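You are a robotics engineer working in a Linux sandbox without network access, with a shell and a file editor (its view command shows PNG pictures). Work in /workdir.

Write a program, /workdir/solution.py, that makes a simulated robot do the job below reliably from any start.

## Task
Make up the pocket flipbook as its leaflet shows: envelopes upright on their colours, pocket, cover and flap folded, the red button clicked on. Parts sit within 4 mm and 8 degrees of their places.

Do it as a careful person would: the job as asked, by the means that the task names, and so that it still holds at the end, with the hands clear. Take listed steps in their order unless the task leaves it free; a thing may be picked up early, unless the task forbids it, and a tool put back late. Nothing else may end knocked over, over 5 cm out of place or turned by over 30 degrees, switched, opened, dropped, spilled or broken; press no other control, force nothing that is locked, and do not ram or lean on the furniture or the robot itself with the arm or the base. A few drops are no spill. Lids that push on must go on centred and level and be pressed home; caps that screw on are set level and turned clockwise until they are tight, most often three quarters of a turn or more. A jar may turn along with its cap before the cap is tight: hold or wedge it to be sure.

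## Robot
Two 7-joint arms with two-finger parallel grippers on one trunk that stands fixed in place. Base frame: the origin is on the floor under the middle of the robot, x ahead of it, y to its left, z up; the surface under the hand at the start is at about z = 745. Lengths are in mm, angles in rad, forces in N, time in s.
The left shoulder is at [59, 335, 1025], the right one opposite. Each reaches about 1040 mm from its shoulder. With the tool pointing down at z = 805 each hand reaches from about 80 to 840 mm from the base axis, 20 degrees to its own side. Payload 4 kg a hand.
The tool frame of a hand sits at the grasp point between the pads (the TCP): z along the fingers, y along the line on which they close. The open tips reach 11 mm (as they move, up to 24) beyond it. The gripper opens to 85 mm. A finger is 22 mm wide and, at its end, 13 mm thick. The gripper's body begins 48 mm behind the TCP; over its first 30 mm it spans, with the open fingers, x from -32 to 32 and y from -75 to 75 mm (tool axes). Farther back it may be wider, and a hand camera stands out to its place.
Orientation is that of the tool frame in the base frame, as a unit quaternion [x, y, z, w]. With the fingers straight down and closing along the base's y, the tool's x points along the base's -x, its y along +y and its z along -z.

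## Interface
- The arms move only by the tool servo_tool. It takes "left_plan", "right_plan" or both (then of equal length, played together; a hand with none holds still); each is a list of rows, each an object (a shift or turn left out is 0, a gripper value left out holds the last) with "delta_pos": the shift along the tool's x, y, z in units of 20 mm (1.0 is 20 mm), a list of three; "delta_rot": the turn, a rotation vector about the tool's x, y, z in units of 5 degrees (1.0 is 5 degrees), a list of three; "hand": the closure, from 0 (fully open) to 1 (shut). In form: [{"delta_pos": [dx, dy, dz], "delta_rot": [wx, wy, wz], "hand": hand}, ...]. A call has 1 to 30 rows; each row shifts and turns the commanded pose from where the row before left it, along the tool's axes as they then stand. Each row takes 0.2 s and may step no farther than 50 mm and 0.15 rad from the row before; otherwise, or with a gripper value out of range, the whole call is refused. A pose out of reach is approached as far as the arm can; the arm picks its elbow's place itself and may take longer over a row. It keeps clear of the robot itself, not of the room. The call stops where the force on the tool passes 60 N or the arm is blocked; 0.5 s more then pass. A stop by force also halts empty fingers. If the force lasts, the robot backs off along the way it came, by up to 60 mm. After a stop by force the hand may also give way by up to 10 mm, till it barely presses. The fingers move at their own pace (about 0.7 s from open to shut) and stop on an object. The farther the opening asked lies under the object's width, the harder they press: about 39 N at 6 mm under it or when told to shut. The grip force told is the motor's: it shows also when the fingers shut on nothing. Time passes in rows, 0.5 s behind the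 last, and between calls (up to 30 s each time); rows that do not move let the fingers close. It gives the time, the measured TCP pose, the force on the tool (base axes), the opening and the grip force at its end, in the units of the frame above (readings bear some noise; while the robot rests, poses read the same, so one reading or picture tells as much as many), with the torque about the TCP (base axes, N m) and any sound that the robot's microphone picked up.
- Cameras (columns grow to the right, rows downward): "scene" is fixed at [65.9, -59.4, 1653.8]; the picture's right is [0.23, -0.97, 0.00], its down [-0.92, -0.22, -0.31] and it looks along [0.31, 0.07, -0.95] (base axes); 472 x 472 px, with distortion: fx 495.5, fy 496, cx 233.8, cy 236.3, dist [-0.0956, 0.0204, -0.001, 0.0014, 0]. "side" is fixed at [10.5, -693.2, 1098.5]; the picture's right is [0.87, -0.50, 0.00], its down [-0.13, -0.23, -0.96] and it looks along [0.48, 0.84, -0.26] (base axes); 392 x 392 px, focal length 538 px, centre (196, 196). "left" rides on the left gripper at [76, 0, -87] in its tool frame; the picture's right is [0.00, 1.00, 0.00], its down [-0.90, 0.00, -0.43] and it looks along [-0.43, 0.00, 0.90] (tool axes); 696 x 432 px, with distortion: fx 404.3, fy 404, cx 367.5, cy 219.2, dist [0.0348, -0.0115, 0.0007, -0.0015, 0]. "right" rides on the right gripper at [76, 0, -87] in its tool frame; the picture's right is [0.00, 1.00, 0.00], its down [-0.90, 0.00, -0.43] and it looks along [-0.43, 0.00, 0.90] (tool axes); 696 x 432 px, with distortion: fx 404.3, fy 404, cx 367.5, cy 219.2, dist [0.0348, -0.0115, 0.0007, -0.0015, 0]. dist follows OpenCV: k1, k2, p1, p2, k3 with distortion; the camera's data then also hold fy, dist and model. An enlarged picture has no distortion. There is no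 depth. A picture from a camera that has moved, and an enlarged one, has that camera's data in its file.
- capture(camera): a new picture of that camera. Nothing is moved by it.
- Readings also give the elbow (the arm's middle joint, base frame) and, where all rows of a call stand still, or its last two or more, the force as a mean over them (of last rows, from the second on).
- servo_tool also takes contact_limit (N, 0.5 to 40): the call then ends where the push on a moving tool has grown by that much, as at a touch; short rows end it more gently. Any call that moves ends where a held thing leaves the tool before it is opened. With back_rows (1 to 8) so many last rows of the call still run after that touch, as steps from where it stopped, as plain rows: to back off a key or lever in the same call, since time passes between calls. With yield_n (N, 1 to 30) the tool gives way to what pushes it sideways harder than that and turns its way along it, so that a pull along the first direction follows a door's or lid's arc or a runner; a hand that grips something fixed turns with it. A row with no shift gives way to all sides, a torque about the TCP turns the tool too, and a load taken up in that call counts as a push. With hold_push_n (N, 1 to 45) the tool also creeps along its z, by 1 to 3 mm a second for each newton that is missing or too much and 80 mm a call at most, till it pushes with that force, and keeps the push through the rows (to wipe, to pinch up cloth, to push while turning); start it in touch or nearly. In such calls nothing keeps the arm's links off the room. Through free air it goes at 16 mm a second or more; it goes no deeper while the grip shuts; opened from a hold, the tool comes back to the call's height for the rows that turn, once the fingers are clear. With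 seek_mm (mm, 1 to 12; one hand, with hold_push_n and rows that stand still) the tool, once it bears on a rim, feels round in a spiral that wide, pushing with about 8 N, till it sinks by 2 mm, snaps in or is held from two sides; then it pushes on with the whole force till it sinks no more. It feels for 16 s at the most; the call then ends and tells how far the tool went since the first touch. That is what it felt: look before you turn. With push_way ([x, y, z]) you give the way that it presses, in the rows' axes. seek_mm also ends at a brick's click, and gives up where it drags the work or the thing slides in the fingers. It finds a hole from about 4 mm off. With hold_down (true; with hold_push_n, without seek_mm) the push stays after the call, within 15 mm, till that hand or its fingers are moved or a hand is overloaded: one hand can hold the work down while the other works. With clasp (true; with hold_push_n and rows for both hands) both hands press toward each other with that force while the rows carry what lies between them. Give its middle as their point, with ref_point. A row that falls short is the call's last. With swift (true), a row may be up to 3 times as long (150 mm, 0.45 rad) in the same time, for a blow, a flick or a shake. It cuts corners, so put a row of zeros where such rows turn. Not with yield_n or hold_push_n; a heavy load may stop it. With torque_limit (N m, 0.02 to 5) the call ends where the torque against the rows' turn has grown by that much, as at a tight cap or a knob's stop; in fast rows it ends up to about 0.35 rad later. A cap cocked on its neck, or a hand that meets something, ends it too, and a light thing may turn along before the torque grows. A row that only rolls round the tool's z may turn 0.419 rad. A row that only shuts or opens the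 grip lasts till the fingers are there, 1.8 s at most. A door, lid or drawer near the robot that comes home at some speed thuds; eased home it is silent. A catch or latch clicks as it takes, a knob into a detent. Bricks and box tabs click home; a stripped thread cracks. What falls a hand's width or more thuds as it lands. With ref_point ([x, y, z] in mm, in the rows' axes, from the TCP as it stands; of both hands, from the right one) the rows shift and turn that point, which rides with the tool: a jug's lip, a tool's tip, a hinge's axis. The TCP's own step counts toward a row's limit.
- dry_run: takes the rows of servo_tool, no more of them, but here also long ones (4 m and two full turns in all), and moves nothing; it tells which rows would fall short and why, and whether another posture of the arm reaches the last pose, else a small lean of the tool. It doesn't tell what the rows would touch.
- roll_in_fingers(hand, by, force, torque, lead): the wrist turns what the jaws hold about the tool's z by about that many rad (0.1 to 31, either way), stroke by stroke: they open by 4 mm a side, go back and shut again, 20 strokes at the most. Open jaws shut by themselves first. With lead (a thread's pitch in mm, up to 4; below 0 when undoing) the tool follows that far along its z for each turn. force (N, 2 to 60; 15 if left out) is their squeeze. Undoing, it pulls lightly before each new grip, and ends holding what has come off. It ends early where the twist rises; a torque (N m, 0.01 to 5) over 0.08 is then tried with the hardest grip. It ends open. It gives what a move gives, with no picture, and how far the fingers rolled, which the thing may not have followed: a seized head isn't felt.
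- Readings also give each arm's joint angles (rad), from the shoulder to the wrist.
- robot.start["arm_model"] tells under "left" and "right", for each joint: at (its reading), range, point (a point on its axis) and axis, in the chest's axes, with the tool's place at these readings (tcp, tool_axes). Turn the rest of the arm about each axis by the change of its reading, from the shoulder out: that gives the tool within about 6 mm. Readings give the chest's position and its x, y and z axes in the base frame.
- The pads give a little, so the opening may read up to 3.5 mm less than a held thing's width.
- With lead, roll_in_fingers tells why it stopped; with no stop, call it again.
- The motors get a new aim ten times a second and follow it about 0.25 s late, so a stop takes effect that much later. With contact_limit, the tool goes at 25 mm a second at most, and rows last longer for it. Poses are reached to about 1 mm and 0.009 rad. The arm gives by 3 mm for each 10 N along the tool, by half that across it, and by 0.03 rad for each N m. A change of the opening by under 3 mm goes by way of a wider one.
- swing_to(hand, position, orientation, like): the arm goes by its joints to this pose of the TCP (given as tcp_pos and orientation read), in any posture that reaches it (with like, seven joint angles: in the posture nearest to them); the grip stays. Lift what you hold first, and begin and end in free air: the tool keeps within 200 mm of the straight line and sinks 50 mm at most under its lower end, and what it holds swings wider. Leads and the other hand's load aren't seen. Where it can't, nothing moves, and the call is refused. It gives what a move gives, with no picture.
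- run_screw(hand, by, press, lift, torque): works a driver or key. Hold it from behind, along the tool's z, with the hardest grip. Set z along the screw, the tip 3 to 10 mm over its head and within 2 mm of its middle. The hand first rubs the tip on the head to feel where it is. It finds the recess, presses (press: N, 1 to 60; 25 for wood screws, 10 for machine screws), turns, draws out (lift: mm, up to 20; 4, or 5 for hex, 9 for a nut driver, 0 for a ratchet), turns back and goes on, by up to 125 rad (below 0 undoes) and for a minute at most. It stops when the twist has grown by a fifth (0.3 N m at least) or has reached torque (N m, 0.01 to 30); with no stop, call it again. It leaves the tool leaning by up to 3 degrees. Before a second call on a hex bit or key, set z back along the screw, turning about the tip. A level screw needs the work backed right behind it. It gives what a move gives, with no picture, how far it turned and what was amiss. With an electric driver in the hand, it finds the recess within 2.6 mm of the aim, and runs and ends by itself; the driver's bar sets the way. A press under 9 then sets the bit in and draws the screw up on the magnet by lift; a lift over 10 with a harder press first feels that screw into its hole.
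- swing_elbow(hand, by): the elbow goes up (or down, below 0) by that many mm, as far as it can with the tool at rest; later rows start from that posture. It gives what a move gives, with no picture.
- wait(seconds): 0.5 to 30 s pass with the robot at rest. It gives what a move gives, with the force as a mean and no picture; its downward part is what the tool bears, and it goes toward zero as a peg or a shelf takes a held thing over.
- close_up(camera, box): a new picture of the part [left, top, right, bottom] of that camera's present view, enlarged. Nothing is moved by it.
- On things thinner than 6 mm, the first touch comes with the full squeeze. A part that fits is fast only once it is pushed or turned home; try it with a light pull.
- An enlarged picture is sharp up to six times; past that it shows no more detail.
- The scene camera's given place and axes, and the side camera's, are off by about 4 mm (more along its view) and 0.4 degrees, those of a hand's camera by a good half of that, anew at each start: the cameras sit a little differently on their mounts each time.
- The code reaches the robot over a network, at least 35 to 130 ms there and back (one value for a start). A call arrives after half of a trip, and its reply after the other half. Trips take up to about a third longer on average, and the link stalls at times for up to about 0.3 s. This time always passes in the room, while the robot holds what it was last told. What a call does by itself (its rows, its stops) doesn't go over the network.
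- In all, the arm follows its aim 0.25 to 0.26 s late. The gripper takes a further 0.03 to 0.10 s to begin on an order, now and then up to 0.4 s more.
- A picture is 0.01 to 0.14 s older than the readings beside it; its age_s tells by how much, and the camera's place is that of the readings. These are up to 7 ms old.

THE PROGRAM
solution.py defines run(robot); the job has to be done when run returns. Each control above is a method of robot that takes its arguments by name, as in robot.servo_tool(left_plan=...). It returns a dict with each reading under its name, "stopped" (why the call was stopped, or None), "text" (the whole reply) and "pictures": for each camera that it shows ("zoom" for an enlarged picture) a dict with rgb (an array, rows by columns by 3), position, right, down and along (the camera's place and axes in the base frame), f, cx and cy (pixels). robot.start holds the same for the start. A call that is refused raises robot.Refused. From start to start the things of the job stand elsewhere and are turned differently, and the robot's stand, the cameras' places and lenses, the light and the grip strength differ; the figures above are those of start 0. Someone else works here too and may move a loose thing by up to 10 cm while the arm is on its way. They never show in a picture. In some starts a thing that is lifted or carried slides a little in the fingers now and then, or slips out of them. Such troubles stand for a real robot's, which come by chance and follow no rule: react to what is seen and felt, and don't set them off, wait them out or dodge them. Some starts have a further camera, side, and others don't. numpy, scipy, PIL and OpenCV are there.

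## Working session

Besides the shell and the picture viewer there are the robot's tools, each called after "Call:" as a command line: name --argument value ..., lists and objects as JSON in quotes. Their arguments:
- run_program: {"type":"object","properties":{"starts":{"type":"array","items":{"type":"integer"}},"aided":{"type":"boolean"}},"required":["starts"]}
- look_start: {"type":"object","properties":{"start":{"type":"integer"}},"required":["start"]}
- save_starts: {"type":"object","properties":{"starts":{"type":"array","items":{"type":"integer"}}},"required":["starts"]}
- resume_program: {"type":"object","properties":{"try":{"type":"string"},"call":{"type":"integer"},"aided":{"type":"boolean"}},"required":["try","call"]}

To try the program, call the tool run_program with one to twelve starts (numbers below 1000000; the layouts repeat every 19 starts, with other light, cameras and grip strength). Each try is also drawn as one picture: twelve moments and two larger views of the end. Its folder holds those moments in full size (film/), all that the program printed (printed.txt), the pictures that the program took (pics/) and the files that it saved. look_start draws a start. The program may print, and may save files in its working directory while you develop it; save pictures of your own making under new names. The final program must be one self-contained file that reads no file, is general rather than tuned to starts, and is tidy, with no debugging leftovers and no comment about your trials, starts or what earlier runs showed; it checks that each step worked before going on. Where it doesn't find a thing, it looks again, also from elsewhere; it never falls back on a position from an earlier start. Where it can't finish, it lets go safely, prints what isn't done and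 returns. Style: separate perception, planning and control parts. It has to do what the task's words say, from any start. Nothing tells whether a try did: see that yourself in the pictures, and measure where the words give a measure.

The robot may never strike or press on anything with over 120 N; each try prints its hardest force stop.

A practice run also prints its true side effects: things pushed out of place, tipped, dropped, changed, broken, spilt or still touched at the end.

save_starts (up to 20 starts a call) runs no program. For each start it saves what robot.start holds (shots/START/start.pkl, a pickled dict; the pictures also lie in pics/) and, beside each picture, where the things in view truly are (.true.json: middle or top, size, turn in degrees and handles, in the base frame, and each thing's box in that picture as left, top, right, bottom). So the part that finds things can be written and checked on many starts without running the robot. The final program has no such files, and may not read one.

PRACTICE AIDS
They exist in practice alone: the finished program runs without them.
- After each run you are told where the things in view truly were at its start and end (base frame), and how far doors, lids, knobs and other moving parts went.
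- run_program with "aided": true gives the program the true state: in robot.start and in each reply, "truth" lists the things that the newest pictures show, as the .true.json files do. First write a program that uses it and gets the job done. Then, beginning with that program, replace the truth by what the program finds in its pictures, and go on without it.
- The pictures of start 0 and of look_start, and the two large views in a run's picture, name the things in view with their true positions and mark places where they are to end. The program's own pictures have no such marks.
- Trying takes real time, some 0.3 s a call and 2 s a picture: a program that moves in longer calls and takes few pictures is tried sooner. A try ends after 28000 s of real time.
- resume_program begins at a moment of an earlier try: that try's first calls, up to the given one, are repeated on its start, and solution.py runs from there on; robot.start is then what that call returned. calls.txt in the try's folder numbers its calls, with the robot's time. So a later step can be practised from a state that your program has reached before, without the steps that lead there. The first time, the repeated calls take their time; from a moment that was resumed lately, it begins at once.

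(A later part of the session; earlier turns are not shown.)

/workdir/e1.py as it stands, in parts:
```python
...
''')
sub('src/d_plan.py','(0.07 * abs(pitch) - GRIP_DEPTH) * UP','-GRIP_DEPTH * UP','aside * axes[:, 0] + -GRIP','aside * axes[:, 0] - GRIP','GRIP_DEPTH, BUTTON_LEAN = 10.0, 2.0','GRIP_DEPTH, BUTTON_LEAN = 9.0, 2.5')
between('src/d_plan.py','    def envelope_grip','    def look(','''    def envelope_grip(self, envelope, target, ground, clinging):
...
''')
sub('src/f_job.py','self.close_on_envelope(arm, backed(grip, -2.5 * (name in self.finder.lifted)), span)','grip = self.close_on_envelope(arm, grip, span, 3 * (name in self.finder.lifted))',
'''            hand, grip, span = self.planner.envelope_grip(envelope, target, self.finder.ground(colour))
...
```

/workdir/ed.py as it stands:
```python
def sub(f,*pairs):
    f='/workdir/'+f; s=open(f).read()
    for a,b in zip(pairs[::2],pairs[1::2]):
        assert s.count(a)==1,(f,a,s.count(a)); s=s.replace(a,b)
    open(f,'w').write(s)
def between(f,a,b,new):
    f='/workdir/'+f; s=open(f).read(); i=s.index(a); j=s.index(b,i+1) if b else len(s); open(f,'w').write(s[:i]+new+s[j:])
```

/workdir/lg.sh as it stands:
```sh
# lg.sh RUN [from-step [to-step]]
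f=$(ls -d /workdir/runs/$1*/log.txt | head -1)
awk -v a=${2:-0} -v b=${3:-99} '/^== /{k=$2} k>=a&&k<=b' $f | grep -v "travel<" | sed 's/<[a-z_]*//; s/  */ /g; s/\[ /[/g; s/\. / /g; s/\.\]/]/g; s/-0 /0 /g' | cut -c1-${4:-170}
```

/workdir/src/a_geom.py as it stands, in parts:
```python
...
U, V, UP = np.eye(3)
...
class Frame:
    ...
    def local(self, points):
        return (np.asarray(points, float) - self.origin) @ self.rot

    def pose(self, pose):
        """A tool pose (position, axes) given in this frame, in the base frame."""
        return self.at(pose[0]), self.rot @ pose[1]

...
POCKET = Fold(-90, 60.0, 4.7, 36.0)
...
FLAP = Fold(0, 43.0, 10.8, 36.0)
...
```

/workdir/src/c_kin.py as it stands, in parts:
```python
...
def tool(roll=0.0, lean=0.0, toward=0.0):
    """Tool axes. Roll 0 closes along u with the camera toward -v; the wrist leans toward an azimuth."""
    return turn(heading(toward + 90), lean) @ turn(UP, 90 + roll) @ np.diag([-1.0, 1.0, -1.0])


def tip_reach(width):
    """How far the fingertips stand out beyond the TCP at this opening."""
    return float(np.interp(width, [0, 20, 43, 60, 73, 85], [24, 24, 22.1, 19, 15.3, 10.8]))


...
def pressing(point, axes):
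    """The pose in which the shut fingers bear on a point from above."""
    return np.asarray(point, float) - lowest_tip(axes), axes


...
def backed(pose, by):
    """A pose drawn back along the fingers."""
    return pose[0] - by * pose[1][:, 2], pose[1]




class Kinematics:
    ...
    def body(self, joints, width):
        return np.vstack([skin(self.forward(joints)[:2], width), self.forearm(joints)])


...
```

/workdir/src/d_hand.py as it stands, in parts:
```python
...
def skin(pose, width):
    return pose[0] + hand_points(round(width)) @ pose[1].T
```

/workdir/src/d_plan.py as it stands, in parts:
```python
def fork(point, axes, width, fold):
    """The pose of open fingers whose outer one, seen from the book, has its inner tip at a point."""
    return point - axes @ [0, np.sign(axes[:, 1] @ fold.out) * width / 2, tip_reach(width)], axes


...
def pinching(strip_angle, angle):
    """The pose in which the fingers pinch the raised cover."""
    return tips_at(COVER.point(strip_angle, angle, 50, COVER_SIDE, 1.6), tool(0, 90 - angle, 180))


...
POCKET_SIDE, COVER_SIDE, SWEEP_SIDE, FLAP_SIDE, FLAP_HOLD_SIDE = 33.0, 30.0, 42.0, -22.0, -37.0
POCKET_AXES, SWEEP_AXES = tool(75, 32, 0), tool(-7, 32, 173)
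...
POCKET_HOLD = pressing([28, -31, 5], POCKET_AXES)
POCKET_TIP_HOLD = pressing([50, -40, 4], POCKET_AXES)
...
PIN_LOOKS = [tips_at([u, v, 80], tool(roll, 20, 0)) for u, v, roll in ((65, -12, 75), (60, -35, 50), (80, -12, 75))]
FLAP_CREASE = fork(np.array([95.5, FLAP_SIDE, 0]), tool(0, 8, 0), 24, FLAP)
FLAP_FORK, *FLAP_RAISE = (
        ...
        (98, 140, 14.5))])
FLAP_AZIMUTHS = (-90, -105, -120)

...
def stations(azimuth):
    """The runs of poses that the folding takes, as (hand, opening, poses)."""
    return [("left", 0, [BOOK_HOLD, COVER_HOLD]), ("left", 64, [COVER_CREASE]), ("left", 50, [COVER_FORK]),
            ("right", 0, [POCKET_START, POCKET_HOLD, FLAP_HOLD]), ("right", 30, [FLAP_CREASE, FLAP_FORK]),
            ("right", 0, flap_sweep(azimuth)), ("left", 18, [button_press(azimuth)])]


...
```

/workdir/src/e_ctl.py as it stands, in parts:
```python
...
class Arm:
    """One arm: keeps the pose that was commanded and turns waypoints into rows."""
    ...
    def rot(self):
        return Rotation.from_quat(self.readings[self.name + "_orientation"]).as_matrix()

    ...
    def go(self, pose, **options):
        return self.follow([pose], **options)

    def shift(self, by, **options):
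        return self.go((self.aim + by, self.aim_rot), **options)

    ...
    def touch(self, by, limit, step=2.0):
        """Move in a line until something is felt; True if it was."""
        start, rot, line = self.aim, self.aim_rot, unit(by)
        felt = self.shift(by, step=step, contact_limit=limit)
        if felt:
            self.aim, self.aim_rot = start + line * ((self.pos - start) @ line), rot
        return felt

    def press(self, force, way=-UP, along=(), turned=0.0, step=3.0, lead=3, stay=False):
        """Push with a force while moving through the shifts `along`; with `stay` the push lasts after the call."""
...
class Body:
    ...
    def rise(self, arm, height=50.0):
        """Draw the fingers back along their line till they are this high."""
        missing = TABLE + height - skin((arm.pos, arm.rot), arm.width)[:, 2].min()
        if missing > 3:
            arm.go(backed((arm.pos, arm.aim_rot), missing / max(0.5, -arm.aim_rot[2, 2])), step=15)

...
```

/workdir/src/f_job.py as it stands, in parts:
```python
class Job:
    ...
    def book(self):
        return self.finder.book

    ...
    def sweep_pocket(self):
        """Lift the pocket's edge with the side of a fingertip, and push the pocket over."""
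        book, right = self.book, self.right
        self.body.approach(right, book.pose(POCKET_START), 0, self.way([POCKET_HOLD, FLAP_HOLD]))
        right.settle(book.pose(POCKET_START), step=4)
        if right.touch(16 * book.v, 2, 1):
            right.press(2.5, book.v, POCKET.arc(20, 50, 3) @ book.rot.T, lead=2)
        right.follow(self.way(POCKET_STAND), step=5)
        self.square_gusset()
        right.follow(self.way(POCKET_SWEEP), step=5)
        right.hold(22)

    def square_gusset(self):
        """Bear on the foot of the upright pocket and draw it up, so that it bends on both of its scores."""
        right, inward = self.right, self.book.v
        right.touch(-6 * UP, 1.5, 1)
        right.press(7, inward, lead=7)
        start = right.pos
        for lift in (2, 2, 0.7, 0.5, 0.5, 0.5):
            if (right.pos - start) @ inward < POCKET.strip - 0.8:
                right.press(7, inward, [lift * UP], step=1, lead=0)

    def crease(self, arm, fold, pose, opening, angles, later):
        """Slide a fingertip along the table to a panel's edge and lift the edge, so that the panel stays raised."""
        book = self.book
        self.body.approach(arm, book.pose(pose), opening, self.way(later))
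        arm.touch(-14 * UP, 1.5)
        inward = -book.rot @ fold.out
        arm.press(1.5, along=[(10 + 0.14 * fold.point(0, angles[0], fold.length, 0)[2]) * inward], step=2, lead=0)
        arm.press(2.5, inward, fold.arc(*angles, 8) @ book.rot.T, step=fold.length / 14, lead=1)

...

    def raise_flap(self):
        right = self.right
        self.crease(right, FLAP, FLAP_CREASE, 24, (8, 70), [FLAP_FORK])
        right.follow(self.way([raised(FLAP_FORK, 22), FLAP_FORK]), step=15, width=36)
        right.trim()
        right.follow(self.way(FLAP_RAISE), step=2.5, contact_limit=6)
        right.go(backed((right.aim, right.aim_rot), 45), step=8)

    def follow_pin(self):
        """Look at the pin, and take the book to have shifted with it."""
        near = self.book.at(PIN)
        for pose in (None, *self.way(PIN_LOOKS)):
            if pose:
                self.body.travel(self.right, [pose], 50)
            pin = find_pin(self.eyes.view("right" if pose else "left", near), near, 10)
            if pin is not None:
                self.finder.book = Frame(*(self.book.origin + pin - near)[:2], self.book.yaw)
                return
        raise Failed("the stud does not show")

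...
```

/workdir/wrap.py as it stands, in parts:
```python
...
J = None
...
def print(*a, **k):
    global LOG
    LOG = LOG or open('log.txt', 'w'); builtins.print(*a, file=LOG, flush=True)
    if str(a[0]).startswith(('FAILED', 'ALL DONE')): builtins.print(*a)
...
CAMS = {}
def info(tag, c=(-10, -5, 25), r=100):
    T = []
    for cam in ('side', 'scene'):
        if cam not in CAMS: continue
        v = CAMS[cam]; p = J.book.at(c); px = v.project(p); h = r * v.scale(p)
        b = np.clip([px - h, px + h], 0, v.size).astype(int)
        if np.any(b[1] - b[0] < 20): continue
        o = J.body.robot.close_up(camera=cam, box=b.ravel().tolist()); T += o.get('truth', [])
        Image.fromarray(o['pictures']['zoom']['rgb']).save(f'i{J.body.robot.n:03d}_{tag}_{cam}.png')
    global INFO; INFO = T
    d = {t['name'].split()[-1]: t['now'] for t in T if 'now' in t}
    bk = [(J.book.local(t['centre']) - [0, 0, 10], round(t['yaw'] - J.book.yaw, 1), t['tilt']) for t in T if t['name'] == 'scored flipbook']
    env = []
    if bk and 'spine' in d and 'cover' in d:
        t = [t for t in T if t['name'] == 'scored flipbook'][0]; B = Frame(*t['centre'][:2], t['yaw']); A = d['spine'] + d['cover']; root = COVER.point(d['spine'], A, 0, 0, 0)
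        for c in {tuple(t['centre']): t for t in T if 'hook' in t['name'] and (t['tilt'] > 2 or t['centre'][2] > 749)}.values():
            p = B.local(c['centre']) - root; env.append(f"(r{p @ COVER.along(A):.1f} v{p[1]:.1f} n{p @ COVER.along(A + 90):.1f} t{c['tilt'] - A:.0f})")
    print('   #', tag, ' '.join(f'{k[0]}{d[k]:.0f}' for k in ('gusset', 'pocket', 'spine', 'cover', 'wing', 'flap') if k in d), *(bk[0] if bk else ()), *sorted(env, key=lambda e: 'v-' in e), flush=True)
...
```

```bash
cd /workdir && for d in runs/07[01]_* runs/069_*; do n=$(basename $d); echo -n "$n: "; sh lg.sh $n 7 7 200 | grep -A1 "land.* l \(follow\|press\)" | grep -v "^--" | awk '/land/{s=$0; sub(/ F .*/,"",s); sub(/.*\[/,"",s); sub(/\]/,"",s); split(s,a," "); getline; printf " %s,%s=%s%s[%s]", a[1],a[3],$5,$6,substr($9,2)}' | cut -c1-170; echo; done
```

```text
070_start74:  -14.4,13.6=s82c90[4.6]

071_start73:  -11.7,14.5=s84c89[5.5] -11.4,10.5=s84c97[5.5]

071_start78:  -12.8,14.4=s83c90[1.8] -12.5,10.3=s82c98[1.8]

071_start79:  -12.7,11.2=s87c93[3.1] -12.5,10=s88c92[3.1]

071_start80:  -12.2,11.1=s99c81[1.6] -12.9,10.3=s99c81[1.6]

071_start81:  -14.1,15=s74c97[2.5] -12.4,10.9=s80c100[2.5]

071_start82:  -11.6,14.7=s111c59[3.6] -11.4,14.1=s111c58[3.6] -10.9,13.9=s114c56[3.6] -8.5,13.5=s127c41[3.6] -6.4,14.1=s127c41[3.6] -5.5,13.9=s127c41[3.6] -3.3,14.5=s127c41[3.6] -9,14

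071_start83:  -14.6,14.7=s71c100[6.8] -13.6,13.9=s76c94[6.8] -12.3,11=s83c98[6.8]

071_start84:  -11.7,11.1=s92c88[2.9] -12.1,10.5=s91c89[2.9]

071_start85:  -12.9,11=s97c83[3.6] -12.5,10.4=s99c81[3.6]

071_start86:  -13.2,11=s94c86[3.2] -12.6,10.3=s98c82[3.2]

069_start74:  -14,13.2=s101c74[3.4]
```

```bash
cd /workdir; cat exp_h.py; cat build.py
```

```text
run 059: gusset squaring in (final 56..72), cover overdrive 98 lands 73..97 OK. cream fallen on book NOT seen (paleness), false positive on blue patch
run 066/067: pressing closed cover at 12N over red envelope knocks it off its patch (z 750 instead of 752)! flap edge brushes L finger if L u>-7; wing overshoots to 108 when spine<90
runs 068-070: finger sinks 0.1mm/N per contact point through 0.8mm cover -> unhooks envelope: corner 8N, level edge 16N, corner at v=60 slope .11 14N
def experiment(J):
    global COVER_ROUND, COVER_SWEEP, COVER_LAND
    AX, SIDE = tool(*VAR[0]), VAR[1]
    COVER_ROUND, COVER_SWEEP, COVER_LAND = (
        [behind(COVER, AX, *state, SIDE) for state in way] for way in (
            ((50, 80, 103), (50, 55, 100), (50, 52, 66), (50, 70, 54), (55, 90, 52)),
            ((62, 105, 52), (66, 115, 50), (72, 125, 48), (78, 135, 45), (84, 145, 41), (88, 152, 39), (92, 158, 37), (94, 162, 37)),
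            ((94, 162, 29), (95, 175, 29), (95, 189, 29))))
    _p = Arm.press
    def p(self, force, *a, **k):
        if force == 12 and k.get('stay'):
            for f in (7, 8, 9, 10, 11, 12, 14, 16, 19, 22, 26):
                _p(self, f, lead=6); info(f'force{f}')
                if any(t['centre'][2] in (749, 750) for t in INFO if 'hook' in t['name']): break
        else: _p(self, force, *a, **k)
    Arm.press = p
    print('== 7 x'); J.fold_cover()
VAR = ((-8, 32, 160), 60)
"""build.py final | dev [first=K from=RUN last=K watch=a,b exp=file]"""
import sys,glob,base64,pickle,re
src=''.join(open(f).read() for f in sorted(glob.glob('/workdir/src/[a-f]_*.py')))
src=re.sub(r'\n{4,}','\n\n\n',src)
o=dict(a.split('=') for a in sys.argv[2:])
if sys.argv[1]=='dev':
    first=int(o.get('first',0)); st=''
    if 'from' in o:
        f=glob.glob(f"/workdir/runs/{o['from']}*/state{first}.pkl")[0]; b=open(f,'rb').read(); st=base64.b64encode(b).decode(); print('resume',f.split('/')[3],'call',pickle.loads(b)['n'])
    src+=f"\nFIRST={first};LAST={int(o.get('last',99))};WATCH={o.get('watch','').split(',')!r};STATE={st!r}\n"+open('/workdir/wrap.py').read()
    if 'exp' in o: src+=open(o['exp']).read()
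compile(src,'solution.py','exec'); open('/workdir/solution.py','w').write(src)
```

```bash
cd /workdir && cat src/f_find.py; grep -n "^def \|^class \|    def " src/b_view.py src/b_w_fit.py; tail -30 runs/071_start82/printed.txt 2>/dev/null | cut -c1-200; ls runs/071_start82 | grep -v "^[iv][0-9]"
```

```text
# ======================================================================== the job's steps

class Finder:
    """Moves the cameras to find the things, and keeps where each was last seen."""

    def __init__(self, robot, body, room):
        self.body, self.room, self.eyes = body, room, Eyes(robot, body.arms)
        self.book, self.cover_angle, self.things, self.lifted = None, 5.0, {}, set()

    def slot(self, colour):
        u, v, z = slot(colour, self.cover_angle)
        return self.book.moved(u, v, 0, z)

    def ground(self, colour):
        """Points on top of all that an envelope may lie on or beside."""
        others = [self.book.moved(*slot(other, 0)[:2], 0, CARD_TOP) if other in self.lifted else self.things[other]
                  for other in COLOURS if other != colour]
        blocks = self.room.rests + envelope_blocks(others) + button_blocks(self.things["button"])
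        return np.vstack([self.book.at(open_book_top())]
                         + [frame.at(sheet(2 * width, 2 * depth, height)) for frame, width, depth, height in blocks])

    def overviews(self, hands):
        """Views of the whole table: the scene camera's, then those of the free hands from high up."""
        arms = [self.body.arms[hand] for hand in hands]
        for arm in arms:
            self.body.park(arm)
        yield self.eyes.view("scene")
        for arm in arms:
            for x in (320, 480):
                self.body.travel(arm, [looking_at([x, 190 * arm.model.outward], 180, 315)], FULL_OPEN)
                yield self.eyes.view(arm.name)
            self.body.park(arm)

    def search_book(self, bare=False):
        for view in self.overviews(self.body.arms):
            book = spot_book(view, [450, 0], 400, bare)
            if book:
                self.room.leaflet = spot_leaflet(view, book) or self.room.leaflet
                return book
        raise Failed("the book was not found")

    def guesses(self, name, hands):
        """Where a thing may be: where it was, then wherever something like it shows; no place more than twice."""
        tried = [self.things[name]] if self.things[name] else []
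        yield from list(tried)
        for view in self.overviews(hands):
            for _ in range(2):
                refuted = [place for place in tried if sum(place.offset(other)[0] < 30 for other in tried) > 1]
                if thing := spot(name, view, self.book.origin, 400, self.room.leaflet, refuted):
                    tried.append(thing)
                    yield thing

    def calibrate(self, arm):
        """Find how a hand's camera sits, by looking at the book with the hand turned and leaning."""
        for turned in (0, 30, -30):
            views = []
            for pose in calibration_poses(arm.model.outward, turned):
                with suppress(Failed):
                    self.body.travel(arm, [self.book.pose(pose)], FULL_OPEN)
                    views.append(self.eyes.view(arm.name))
            rough = len(views) > 1 and spot_book(views[-1], self.book.origin, 250)
            found = rough and measure_camera(views, rough)
            if found:
                self.book, self.eyes.corrections[arm.name] = found
                return self.body.park(arm)
            self.book = rough or self.search_book()
        raise Failed(f"the {arm.name} camera does not show the book clearly")

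    def survey(self):
        """Calibrate the cameras on the book, and find all the things."""
        self.book = self.search_book(bare=True)
        for arm in self.body.arms.values():
            self.calibrate(arm)
        view = self.eyes.view("scene")
        rough = spot_book(view, self.book.origin, 180, bare=True)
        if rough and rough.offset(self.book)[0] < 25:
            self.eyes.corrections["scene"][:3] = self.book.origin - rough.origin
            view.position += self.book.origin - rough.origin
        self.room.leaflet = spot_leaflet(view, self.book) or self.room.leaflet
        for name in LABELS:
            self.things[name] = spot(name, view, self.book.origin, 400, self.room.leaflet)
        for name in LABELS:
            self.find(name)
        self.room.furnish(self.book, [self.things[colour] for colour in COLOURS], self.things["button"])

    def see_book(self, view):
        """Measure the open book in a view; True if it shows."""
        found = measure_book(view, self.book, self.cover_angle)
        if found:
            self.book, self.cover_angle = found
        return bool(found)

    def see(self, name, view):
        """Measure an envelope or the button in a view, where it was or else near by; True if it shows."""
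        def measure(guess):
            if name == "button":
                return measure_button(view, Frame(*guess.origin[:2], 0))
            if name in self.lifted:
                self.see_book(view)
                return measure_fallen(view, name, guess.origin, self.ground(name))
            return measure_envelope(view, name, guess)

        found = measure(self.things[name])
        if not found and (rough := spot(name, view, self.things[name].origin, 180, self.room.leaflet)):
            found = measure(rough)
        self.things[name] = found or self.things[name]
        return bool(found)

    def still_there(self, name, view):
        """Whether a view from close by shows the thing where it was measured."""
        thing = self.things[name]
        if name == "button":
            found = measure_button(view, thing)
            return bool(found) and found.offset(thing)[0] < 4
        found = find_snowflake(view, name, thing.at(SNOWFLAKE), 8)
        return found is not None and np.linalg.norm(found - thing.at(SNOWFLAKE)) < 4

    def view_of(self, point, hands, attempt=0):
        """A view from above a point, by the hand that gets there best; from another side at each attempt."""
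        holder = self.body.beside(self.body.arms[hands[0]]) if len(hands) == 1 else None
        hand, pose = self.body.planner.look(point, hands, (180, 225, 135, 270, 90)[attempt % 5], holder)
        self.body.travel(self.body.make_way(hand, hands), [pose], FULL_OPEN)
        return self.eyes.view(hand)

    def views_of_book(self, hands):
        return (self.view_of(self.book.at([-30, 0, 0]), hands, attempt) for attempt in range(3))

    def find_book(self):
        if not any(map(self.see_book, self.views_of_book(HANDS))):
            self.book = self.search_book()
            if not any(map(self.see_book, self.views_of_book(HANDS))):
                raise Failed("the book does not show clearly")

    def find(self, name, hands=HANDS):
        for attempt, guess in enumerate(self.guesses(name, hands)):
            self.things[name] = guess
            if self.see(name, self.view_of(guess.origin, hands, attempt)):
                return
        raise Failed(f"the {LABELS[name]} was not found")
src/b_view.py:5:class View:
src/b_view.py:8:    def __init__(self, picture, mount, correction):
src/b_view.py:20:    def corrected(self, correction):
src/b_view.py:25:    def project(self, points):
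src/b_view.py:35:    def scale(self, points):
src/b_view.py:39:    def hide(self, points, radius):
src/b_view.py:45:    def sample(self, points, spacing=0.0):
src/b_view.py:54:def tones(rgb):
src/b_view.py:60:def ramp(value, low, high):
src/b_view.py:64:def box(u, v, width, depth):
src/b_view.py:68:def rim(u, v, width, depth, broad):
src/b_view.py:74:def ring(inner, outer):
src/b_view.py:78:class Overhead:
src/b_view.py:81:    def __init__(self, view, middle, height, span, cell):
src/b_view.py:88:    def tint(self, name):
src/b_view.py:105:    def within(self, frame, shape):
src/b_view.py:109:    def distance(self, point):
src/b_view.py:112:    def match(self, pattern, size, yaws, handicap=0.0):
src/b_view.py:132:    def behind(self, leaflet):
src/b_view.py:143:def book_pattern(bare):
src/b_view.py:153:def envelope_pattern(colour):
src/b_w_fit.py:3:def paleness(red, blue, light):
src/b_w_fit.py:11:def edges(corners):
src/b_w_fit.py:21:def silhouette(frame, outline, profile, eye):
src/b_w_fit.py:30:def trace(view, points, outward, tone, reach):
src/b_w_fit.py:45:def fit_outline(views, shape, tone, guess, spread):
src/b_w_fit.py:63:        def misfit(trial):
src/b_w_fit.py:79:def open_book_shape(values, view):
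src/b_w_fit.py:91:def envelope_shape(values, view):
src/b_w_fit.py:95:def button_shape(values, view):
src/b_w_fit.py:100:def find_snowflake(view, colour, middle, reach):
src/b_w_fit.py:102:    def mean(image, weights):
src/b_w_fit.py:117:def find_pin(view, near, reach):
src/b_w_fit.py:136:def spot_book(view, near, span, bare=False):
src/b_w_fit.py:143:def spot_leaflet(view, book):
src/b_w_fit.py:152:def spot(name, view, near, span, leaflet, not_at=()):
src/b_w_fit.py:163:def measure_book(view, guess, cover_angle):
src/b_w_fit.py:178:def shows_pocket_folded(view, book):
src/b_w_fit.py:185:def shows_book_shut(view, book):
src/b_w_fit.py:192:def measure_camera(views, guess):
src/b_w_fit.py:199:def along_sight(view, frame, height):
src/b_w_fit.py:205:def measure_envelope(view, colour, guess):
src/b_w_fit.py:218:def outline_contrast(view, envelope):
src/b_w_fit.py:228:def measure_fallen(view, colour, near, ground):
src/b_w_fit.py:230:    def lying(yaw, normal, offset):
src/b_w_fit.py:236:    def settled(yaw, height, shift, sag):
src/b_w_fit.py:252:def measure_button(view, guess, held=False):
src/b_w_fit.py:261:class Eyes:
src/b_w_fit.py:264:    def __init__(self, robot, arms):
src/b_w_fit.py:268:    def view(self, camera, around=None, radius=30):
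src/b_w_fit.py:278:    def wrap(self, camera, picture):
FAILED the cover the cover's hole did not go on the stud
calls.txt
film
film.png
log.txt
pics
printed.txt
solution.py
state0.pkl
state1.pkl
state2.pkl
state3.pkl
state4.pkl
state5.pkl
state6.pkl
state7.pkl
```

```bash
cd /workdir && cp -r src old/src_071 && cat > exp_i.py <<'E'
def experiment(J):
    _f = Arm.follow
    def f(self, way, **k):
        if len(way) == len(FLAP_RAISE) and self.name == 'right':
            for p in way:
                r = _f(self, [p], **k); print('  step', r, J.book.local(self.pos + self.rot @ [0, np.sign(self.rot[:, 1] @ J.book.u) * self.width / 2, tip_reach(self.width)]), self.force @ J.book.rot); info('step', (45, -10, 15), 50)
            return r
        return _f(self, way, **k)
    Arm.follow = f
    print('== 8 x'); J.right.shift(10 * UP, step=3); J.follow_pin(); J.raise_flap(); info('end')
E
python build.py dev first=8 from=071_start84 watch=crease exp=exp_i.py
```

```text
resume 071_start84 call 261
```

Call:
resume_program --try "071_start84" --call 261 --aided true

```text
start 84: the program ran to its end; ended at 566 s after 47 calls; force stops 0; side effects: folio cover is still touched; picture: runs/072_start84/film.png
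truly, at the start (base frame, mm): scored flipbook middle [342.0, -61.0, 755.0], turned -105.0 degrees; hook-backed envelope middle [364.0, 118.0, 759.0], turned -103.0 degrees; hook-backed envelope middle [304.0, -246.0, 759.0], turned -89.0 degrees; hook-backed envelope middle [390.0, -245.0, 759.0], turned -89.0 degrees; hook-backed envelope middle [280.0, 137.0, 759.0], turned -103.0 degrees; closure button middle [303.0, -178.0, 751.0], turned -86.0 degrees; pocket flipbook leaflet middle [636.0, -38.0, 878.0], turned -86.0 degrees; envelope rest middle [347.0, -246.0, 751.0], turned 1.0 degrees; tall fir half middle [531.0, 260.0, 797.0], turned -90.0 degrees; window wall middle [469.0, 280.0, 780.0], turned -90.0 degrees; scored flipbook cover middle [366.0, 29.0, 751.0], turned to 6.9 degrees (shut 90.0, open 0.0); scored flipbook spine middle [354.0, -15.0, 746.0], turned to -0.0 degrees (shut 90.0, open 0.0); gable wall middle [531.0, 344.0, 806.0], turned -90.0 degrees; snowy roof middle [372.0, 248.0, 775.0], turned -90.0 degrees; scored flipbook closure flap middle [325.0, -129.0, 752.0], turned to 22.0 degrees (shut 90.0, open 0.0); envelope rest middle [322.0, 128.0, 751.0], turned -13.0 degrees
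truly, at the end (base frame, mm): scored flipbook middle [376.0, -60.0, 754.0], turned -98.0 degrees; hook-backed envelope middle [409.0, -62.0, 752.0], turned 82.0 degrees; hook-backed envelope middle [348.0, -56.0, 752.0], turned 82.0 degrees; hook-backed envelope middle [410.0, -62.0, 748.0], turned -98.0 degrees; hook-backed envelope middle [347.0, -54.0, 748.0], turned -99.0 degrees; closure button middle [474.0, 20.0, 751.0], turned -86.0 degrees; scored flipbook cover middle [376.0, -58.0, 755.0], turned to 91.6 degrees (shut 90.0, open 0.0); scored flipbook spine middle [382.0, -17.0, 750.0], turned to 88.7 degrees (shut 90.0, open 0.0); scored flipbook closure flap middle [368.0, -116.0, 769.0], turned to 38.6 degrees (shut 90.0, open 0.0); scored flipbook wing middle [369.0, -107.0, 749.0], turned to 34.6 degrees (shut 90.0, open 0.0); scored flipbook pocket middle [329.0, -65.0, 750.0], turned to 99.1 degrees (shut 90.0, open 0.0); scored flipbook gusset middle [316.0, -51.0, 748.0], turned to 80.5 degrees (shut 90.0, open 0.0); envelope rest middle [347.0, -246.0, 751.0], turned 1.0 degrees; envelope rest middle [322.0, 128.0, 751.0], turned -13.0 degrees; pocket flipbook leaflet middle [636.0, -38.0, 878.0], turned -86.0 degrees; snowy roof middle [372.0, 248.0, 775.0], turned -90.0 degrees
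truly, parts that move: scored flipbook cover turns from 90 (shut) to 0 (open) degrees: 6.9 at the start, 2.8 to 92.9 on the way, 91.6 at the end; scored flipbook spine turns from 90 (shut) to 0 (open) degrees: -0 at the start, -3.2 to 88.7 on the way, 88.7 at the end; scored flipbook closure flap turns from 90 (shut) to 0 (open) degrees: 22 at the start, -0.1 to 73.7 on the way, 38.6 at the end; scored flipbook gusset turns from 90 (shut) to 0 (open) degrees: -0 at the start, -0 to 87.5 on the way, 80.5 at the end; scored flipbook wing turns from 90 (shut) to 0 (open) degrees: -0 at the start, -1.6 to 71.5 on the way, 34.6 at the end; scored flipbook pocket turns from 90 (shut) to 0 (open) degrees: 20 at the start, 17.3 to 99.1 on the way, 99.1 at the end
```

```bash
cd /workdir && sh lg.sh 072 8 8 90; grep -n "^2[6-9][0-9]" runs/071_start84/calls.txt | cut -c1-200 | head -20
```

```text
== 8 x
 find_pin [22.5 -2.3 17.9] [('ipbook', array([3.9, -2.3, 10 ])), ('button', array([-88.7, 
 269 crease r touch True [83.9 -22.9 2.9] F [-1 1 1] w23.9/0
 # touch g80 p99 s87 c93 w0 f7 [0.5 0 0 ] 0.2 0 (r40.4 v32.9 n2.0 t-0) (r43.8 v-28.2 n1.0 
 272 crease r press [75.2 -24.1 2.9] F [5 0 2] w25.3/2
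 # press g80 p99 s88 c93 w0 f7 [-1.5 -0.3 -1 ] 0.2 0 (r41.4 v33.0 n2.0 t-0) (r42.8 v-28.3 
 275 crease r press [49.1 -22.9 31.8] F [1 -1 0] w24.1/0
 # press g80 p99 s88 c92 w15 f60 [-1.5 -0.3 -1 ] -0.8 0 (r41.6 v33.1 n2.1 t-0) (r44.2 v-28
 278 f r follow False [78.9 -24.5 15.6] F [0 0 -1] w36.2/0
 step False [90.6 -21.7 6.8] [-0.9 -0.3 0.4]
 # step g80 p99 s89 c92 w3 f28 [-0.5 -0.1 -1 ] -0.8 0 (r40.6 v33.0 n2.1 t-0) (r43.2 v-28.3
 step False [77.6 -22.4 7.5] [0.2 -0.5 -0.3]
 # step g80 p99 s89 c92 w4 f29 [-0.5 -0.1 -1 ] -0.8 0 (r40.6 v33.0 n2.1 t-0) (r43.2 v-28.3
 step False [71.1 -21.8 12.2] [1.2 0 -0.5]
 # step g80 p99 s89 c92 w8 f39 [-0.5 -0.1 -1 ] -0.8 0 (r40.6 v33.0 n2.1 t-0) (r43.2 v-28.3
 step False [61.9 -21.9 12.5] [0.4 0.5 0.7]
 # step g80 p99 s89 c92 w11 f48 [-0.5 -0.1 -1 ] -0.8 0 (r40.6 v33.0 n2.1 t-0) (r43.2 v-28.
 step False [57.7 -22.5 16.4] [1 0.4 0.7]
 # step g80 p99 s89 c92 w17 f54 [-0.5 -0.1 -1 ] -0.8 0 (r40.6 v33.0 n2.1 t-0) (r43.2 v-28.
 step False [50.9 -21 19.5] [0 -0.1 -0.9]
 # step g80 p99 s89 c92 w28 f65 [-0.5 -0.1 -1 ] -0.8 0 (r40.6 v33.0 n2.1 t-0) (r43.2 v-28.
 step False [43.8 -21.9 24.7] [0.9 -0.4 0 ]
 # step g80 p99 s89 c92 w47 f63 [-0.5 -0.1 -1 ] -0.8 0 (r40.6 v33.0 n2.0 t-0) (r43.1 v-28.
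 step False [36.4 -23.1 23.9] [0.6 0.1 -0.2]
 # step g80 p99 s89 c92 w59 f71 [-0.5 -0.1 -1 ] -0.8 0 (r40.6 v33.0 n2.0 t-0) (r43.1 v-28.
 step False [30.5 -22.9 21.8] [-0.2 -0.2 1.3]
 # step g80 p99 s89 c92 w71 f74 [-0.5 -0.1 -1 ] -0.8 0 (r40.6 v33.0 n2.0 t-0) (r43.1 v-28.
 # end g80 p99 s89 c92 w35 f39 [-0.5 -0.1 -1 ] -0.8 0 (r40.6 v33.0 n2.0 t-0) (r43.1 v-28.3
260:260 527.2 s close_up
261:261 527.4 s close_up
262:262 529.1 s servo_tool
263:263 529.2 s capture
264:264 529.6 s close_up
265:265 531.6 s servo_tool
266:266 532.9 s servo_tool
267:267 538.1 s swing_to
268:268 539.5 s servo_tool
269:269 541.1 s servo_tool
270:270 542.9 s servo_tool
271:271 546.9 s servo_tool
272:272 548.5 s servo_tool
273:273 555.2 s servo_tool
274:274 556.4 s servo_tool
275:275 558.2 s servo_tool
276:276 558.3 s capture
277:277 558.7 s close_up
278:278 560.4 s servo_tool
279:279 564.0 s swing_to
```

```bash
cd /workdir && cat t22.py; cat ov.py | head -20; cat ed.py; sed -n 1,36p src/d_hand.py | head -5; grep -n "^def tool" -A32 src/c_kin.py src/d_hand.py | cut -d- -f3- | head -50
```

```text
exec(open('ov.py').read())
def dist(Ls,Rs):
    T=cKDTree(np.vstack([skin(p,w) for p,w in Ls])); return min(T.query(skin(p,w))[0].min() for p,w in Rs)
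def flapposes(side):
    crease=fork(np.array([95.5, side, 0]), tool(0, 8, 0), 24, FLAP)
    arc=[((crease[0]+[-12,0,0]+a,crease[1]),24) for a in FLAP.arc(8,70,4)]
    fk=[(fork(FLAP.point(*s,side),tool(0,25,0),36,FLAP),36) for s in ((45, 88, 12), (65, 108, 13), (85, 125, 14),(98, 140, 14.5))]
    return arc+fk+[(backed(fk[-1][0],45),36)]
def report(axes,side,r=28,fside=-22):
    st=((50, 80, 103), (50, 55, 100), (50, 52, 66), (50, 70, 54), (55, 90, 52),(62, 105, 52), (72, 125, 48), (84, 145, 41), (92, 158, 37),(94, 162, 37))
    sweep=[(behind(COVER,axes,*s,side),0) for s in st]; land=[(behind(COVER,axes,*s,side),0) for s in ((94,162,37),(95,167,r),(95,181,r))]
    hold=[(pressing([-43+r+k,side,9.5],axes),0) for k in (-4,4)]
    print(f'side {side} fside {fside} tip {lowest_tip(axes)-24*axes[:,2]}', 'pocket %.0f leave %.0f fork %.0f'%(dist(sweep,[(POCKET_TIP_HOLD,0)]),dist(land,[(p,0) for p in POCKET_LEAVE+[FLAP_HOLD]]),dist(hold,flapposes(fside))),
      'land',[round(dist(hold,[(p,0) for p in flap_landing(a)])) for a in FLAP_AZIMUTHS], 'ext', (skin(hold[0][0],0)[skin(hold[0][0],0)[:,2]<28][:,0].max()-(-47+r)).round(1))
report(SWEEP_AXES,36,37); report(SWEEP_AXES,36)
for ax in ((-8,32,160),(-20,32,160),(-35,32,160),(-30,32,140),(-45,32,150),(-45,35,135),(-20,36,180),(-15,36,175),(0,32,180)):
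    print(ax)
    for side,fs in ((36,-22),(3,-22),(3,-32)): report(tool(*ax),side,28,fs)
exec(open('/workdir/dev.py').read())
def truth_book(v):
    t=[t for t in v.truth if t['name']=='scored flipbook']; return Frame(*t[0]['centre'][:2],t[0]['yaw']) if t else None
def draw(v,pts,col,im=None):
    im=v.rgb.astype(np.uint8).copy() if im is None else im
    for p in v.project(np.atleast_2d(pts)): cv2.circle(im,(int(p[0]*16-8),int(p[1]*16-8)),14,col,-1,cv2.LINE_AA,4)
    return im
def state(run,k):
    S=pickle.load(open(glob.glob(f'/workdir/runs/{run}*/state{k}.pkl')[0],'rb')); fr=lambda t:t and Frame(*t); bl=lambda B:[(fr(b[0]),*b[1:]) for b in B]
    r=Room(); r.leaflet,r.rests,r.kit,r.table=fr(S['leaflet']),bl(S['rests']),bl(S['kit']),S['table']
    M={h:Kinematics(S['start']['arm_model'][h],np.array(S['start']['chest position'])) for h in HANDS}
    return S,Planner(M,r),fr(S['book']),{k:fr(v) for k,v in S['things'].items()},{h:np.array(S['rd'][h+'_joint angles']) for h in HANDS}
def sub(f,*pairs):
    f='/workdir/'+f; s=open(f).read()
    for a,b in zip(pairs[::2],pairs[1::2]):
        assert s.count(a)==1,(f,a,s.count(a)); s=s.replace(a,b)
    open(f,'w').write(s)
def between(f,a,b,new):
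    f='/workdir/'+f; s=open(f).read(); i=s.index(a); j=s.index(b,i+1) if b else len(s); open(f,'w').write(s[:i]+new+s[j:])


def box_points(x, y, z, gap):
    grids = [np.linspace(a, b, int(abs(b - a) / gap) + 2) for a, b in (x, y, z)]
    points = np.stack(np.meshgrid(*grids, indexing="ij"), -1)
src/c_kin.py:5:def tool(roll=0.0, lean=0.0, toward=0.0):
    """Tool axes. Roll 0 closes along u with the camera toward -v; the wrist leans toward an azimuth."""
    return turn(heading(toward + 90), lean) @ turn(UP, 90 + roll) @ np.diag([-1.0, 1.0, -1.0])


def tip_reach(width):
    """How far the fingertips stand out beyond the TCP at this opening."""
    return float(np.interp(width, [0, 20, 43, 60, 73, 85], [24, 24, 22.1, 19, 15.3, 10.8]))


def tips_at(point, axes, width=0.0):
    """The pose that has the middle between the fingertips at a point."""
    return np.asarray(point, float) - axes[:, 2] * tip_reach(width), axes


def lowest_tip(axes):
    """From the TCP to the lowest spot of the shut fingertips."""
    corners = np.array([[x, y, tip_reach(0)] for x in (-8, 8) for y in (-PAD, PAD)]) @ axes.T
    return corners[corners[:, 2] < corners[:, 2].min() + 0.3].mean(0)


def pressing(point, axes):
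    """The pose in which the shut fingers bear on a point from above."""
    return np.asarray(point, float) - lowest_tip(axes), axes


def raised(pose, by):
    return pose[0] + by * UP, pose[1]


def backed(pose, by):
    """A pose drawn back along the fingers."""
    return pose[0] - by * pose[1][:, 2], pose[1]
```

```bash
cd /workdir && cat > t25.py <<'E'
exec(open('ov.py').read())
def dist(Ls,Rs):
    T=cKDTree(np.vstack([skin(p,w) for p,w in Ls])); return round(min(T.query(skin(p,w))[0].min() for p,w in Rs))
hold=[(pressing([-13+k,42,9.5],SWEEP_AXES),0) for k in (-4,3)]
print('now', dist(hold,[(p,36) for p in FLAP_RAISE]), dist(hold,[(backed(FLAP_RAISE[-1],45),36)]))
for lean,w in ((12,64),(15,50),(15,56),(18,44)):
  for side in (-15,-22,-30):
    ax=tool(0,lean,0)
    print(lean,w,side,[dist(hold,[(fork(np.array([u,side,z]),ax,w,FLAP),w)]) for u,z in ((84,2),(66,36),(56,2),(43,10))], 'inner z', round(w*np.sin(np.radians(lean))+6.35*np.sin(np.radians(lean)),1))
print('pinch vs pocket hold')
for st in ((10,86),(10,100),(10,110),(10,120),(30,125),(98,100),(52,98)):
    print(st, dist([(pinching(*st),4)],[(POCKET_HOLD,0)]), dist([(pinching(*st),4)],[(POCKET_TIP_HOLD,0)]))
E
python t25.py
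```

```text
now 25 31
12 64 -15 [20, 20, 3, 3] inner z 14.6
12 64 -22 [27, 27, 4, 3] inner z 14.6
12 64 -30 [29, 27, 5, 3] inner z 14.6
15 50 -15 [24, 20, 15, 9] inner z 14.6
15 50 -22 [30, 27, 16, 10] inner z 14.6
15 50 -30 [37, 35, 17, 10] inner z 14.6
15 56 -15 [22, 20, 12, 6] inner z 16.1
15 56 -22 [29, 27, 13, 7] inner z 16.1
15 56 -30 [36, 35, 14, 8] inner z 16.1
18 44 -15 [24, 22, 20, 16] inner z 15.6
18 44 -22 [31, 29, 24, 17] inner z 15.6
18 44 -30 [39, 36, 25, 18] inner z 15.6
pinch vs pocket hold
(10, 86) 26 48
(10, 100) 19 30
(10, 110) 6 18
(10, 120) 2 5
(30, 125) 1 1
(98, 100) 15 29
(52, 98) 19 31
```

```bash
cd /workdir && python - <<'E'
from ed import *
between('src/d_plan.py','FLAP_CREASE = ','FLAP_AZIMUTHS =','''FLAP_CREASE, FLAP_FOOT, FLAP_UPRIGHT = (fork(np.array([u, FLAP_SIDE, z]), tool(0, 16, 0), 44, FLAP)
                                        for u, z in ((95.5, 0), (58, 4), (43, 10)))
''')
sub('src/d_plan.py','("right", 30, [FLAP_CREASE, FLAP_FORK])','("right", 44, [FLAP_CREASE, FLAP_UPRIGHT])')
between('src/f_job.py','    def square_gusset(self):','    def crease(','''    def square(self, arm, fold, force, lifts):
        """Bear on the foot of an upright panel and draw it up, so that it bends on both of its scores."""
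        inward = -self.book.rot @ fold.out
        arm.touch(-6 * UP, 1.5, 1)
        arm.press(force, inward, lead=7)
        start = arm.pos
        for lift in lifts:
            if (arm.pos - start) @ inward < fold.strip - 0.8:
                arm.press(force, inward, [lift * UP], step=1, lead=0)

''')
sub('src/f_job.py','self.square_gusset()','self.square(right, POCKET, 7, (2, 2, 0.7, 0.5, 0.5, 0.5))')
between('src/f_job.py','    def raise_flap(self):','    def follow_pin(','''    def raise_flap(self):
        right = self.right
        self.crease(right, FLAP, FLAP_CREASE, 44, (8, 70), [FLAP_UPRIGHT])
        right.go(self.book.pose(FLAP_FOOT), step=4)
        self.square(right, FLAP, 3, (3, 2, 1, 1, 0.5))
        right.shift(8 * self.book.u, step=4)

''')
E
cat > exp_i.py <<'E'
def experiment(J):
    print('== 8 x'); J.right.shift(10 * UP, step=3); J.follow_pin(); J.raise_flap(); info('end'); J.body.rise(J.right); info('free')
E
sed -i 's/^def info(tag, c=(-10, -5, 25), r=100):/def info(tag, c=(-10, -5, 25), r=100):/' wrap.py
python build.py dev first=8 from=071_start84 watch=crease,square exp=exp_i.py
cat > lq.sh <<'E'
# lq.sh RUN from to : log without envelope details
sh /workdir/lg.sh $1 $2 $3 200 | sed 's/ (r[0-9].*//; s/\[(.ipbook.*//' | awk '/^ #/{printf " |%s %s %s %s %s %s %s %s %s %s", $3,$4,$5,$6,$7,$8,$9,$10,$12,$13; next}{printf "\n%s", $0}END{print ""}'
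E
```

```text
resume 071_start84 call 261
```

Call:
resume_program --try "071_start84" --call 261 --aided true

```text
start 84: the program ran to its end; ended at 563 s after 44 calls; force stops 0; side effects: folio cover is still touched; picture: runs/073_start84/film.png
truly, at the start (base frame, mm): scored flipbook middle [342.0, -61.0, 755.0], turned -105.0 degrees; hook-backed envelope middle [364.0, 118.0, 759.0], turned -103.0 degrees; hook-backed envelope middle [304.0, -246.0, 759.0], turned -89.0 degrees; hook-backed envelope middle [390.0, -245.0, 759.0], turned -89.0 degrees; hook-backed envelope middle [280.0, 137.0, 759.0], turned -103.0 degrees; closure button middle [303.0, -178.0, 751.0], turned -86.0 degrees; pocket flipbook leaflet middle [636.0, -38.0, 878.0], turned -86.0 degrees; envelope rest middle [347.0, -246.0, 751.0], turned 1.0 degrees; tall fir half middle [531.0, 260.0, 797.0], turned -90.0 degrees; window wall middle [469.0, 280.0, 780.0], turned -90.0 degrees; scored flipbook cover middle [366.0, 29.0, 751.0], turned to 6.9 degrees (shut 90.0, open 0.0); scored flipbook spine middle [354.0, -15.0, 746.0], turned to -0.0 degrees (shut 90.0, open 0.0); gable wall middle [531.0, 344.0, 806.0], turned -90.0 degrees; snowy roof middle [372.0, 248.0, 775.0], turned -90.0 degrees; scored flipbook closure flap middle [325.0, -129.0, 752.0], turned to 22.0 degrees (shut 90.0, open 0.0); envelope rest middle [322.0, 128.0, 751.0], turned -13.0 degrees
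truly, at the end (base frame, mm): scored flipbook middle [376.0, -60.0, 754.0], turned -98.0 degrees; closure button middle [474.0, 20.0, 751.0], turned -86.0 degrees; scored flipbook cover middle [376.0, -58.0, 755.0], turned to 91.6 degrees (shut 90.0, open 0.0); scored flipbook spine middle [382.0, -17.0, 750.0], turned to 88.7 degrees (shut 90.0, open 0.0); scored flipbook closure flap middle [368.0, -121.0, 766.0], turned to 26.6 degrees (shut 90.0, open 0.0); scored flipbook wing middle [369.0, -107.0, 749.0], turned to 31.8 degrees (shut 90.0, open 0.0); scored flipbook pocket middle [329.0, -65.0, 750.0], turned to 99.1 degrees (shut 90.0, open 0.0); scored flipbook gusset middle [316.0, -52.0, 748.0], turned to 80.5 degrees (shut 90.0, open 0.0); envelope rest middle [347.0, -246.0, 751.0], turned 1.0 degrees; envelope rest middle [322.0, 128.0, 751.0], turned -13.0 degrees; pocket flipbook leaflet middle [636.0, -38.0, 878.0], turned -86.0 degrees; snowy roof middle [372.0, 248.0, 775.0], turned -90.0 degrees; tall fir half middle [531.0, 260.0, 797.0], turned -90.0 degrees; window wall middle [469.0, 280.0, 780.0], turned -90.0 degrees; battery tea light middle [270.0, 255.0, 763.0], turned -90.0 degrees; gable wall middle [531.0, 344.0, 806.0], turned -90.0 degrees
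truly, parts that move: scored flipbook cover turns from 90 (shut) to 0 (open) degrees: 6.9 at the start, 6.9 to 92.8 on the way, 91.6 at the end; scored flipbook spine turns from 90 (shut) to 0 (open) degrees: -0 at the start, -0 to 88.7 on the way, 88.7 at the end; scored flipbook closure flap turns from 90 (shut) to 0 (open) degrees: 22 at the start, -0.1 to 55.6 on the way, 26.6 at the end; scored flipbook wing turns from 90 (shut) to 0 (open) degrees: 0.1 at the start, 0.1 to 66.7 on the way, 31.8 at the end; scored flipbook pocket turns from 90 (shut) to 0 (open) degrees: 99.1 at the start, 99.1 to 99.1 on the way, 99.1 at the end; scored flipbook gusset turns from 90 (shut) to 0 (open) degrees: 80.5 at the start, 80.5 to 80.5 on the way, 80.5 at the end
```

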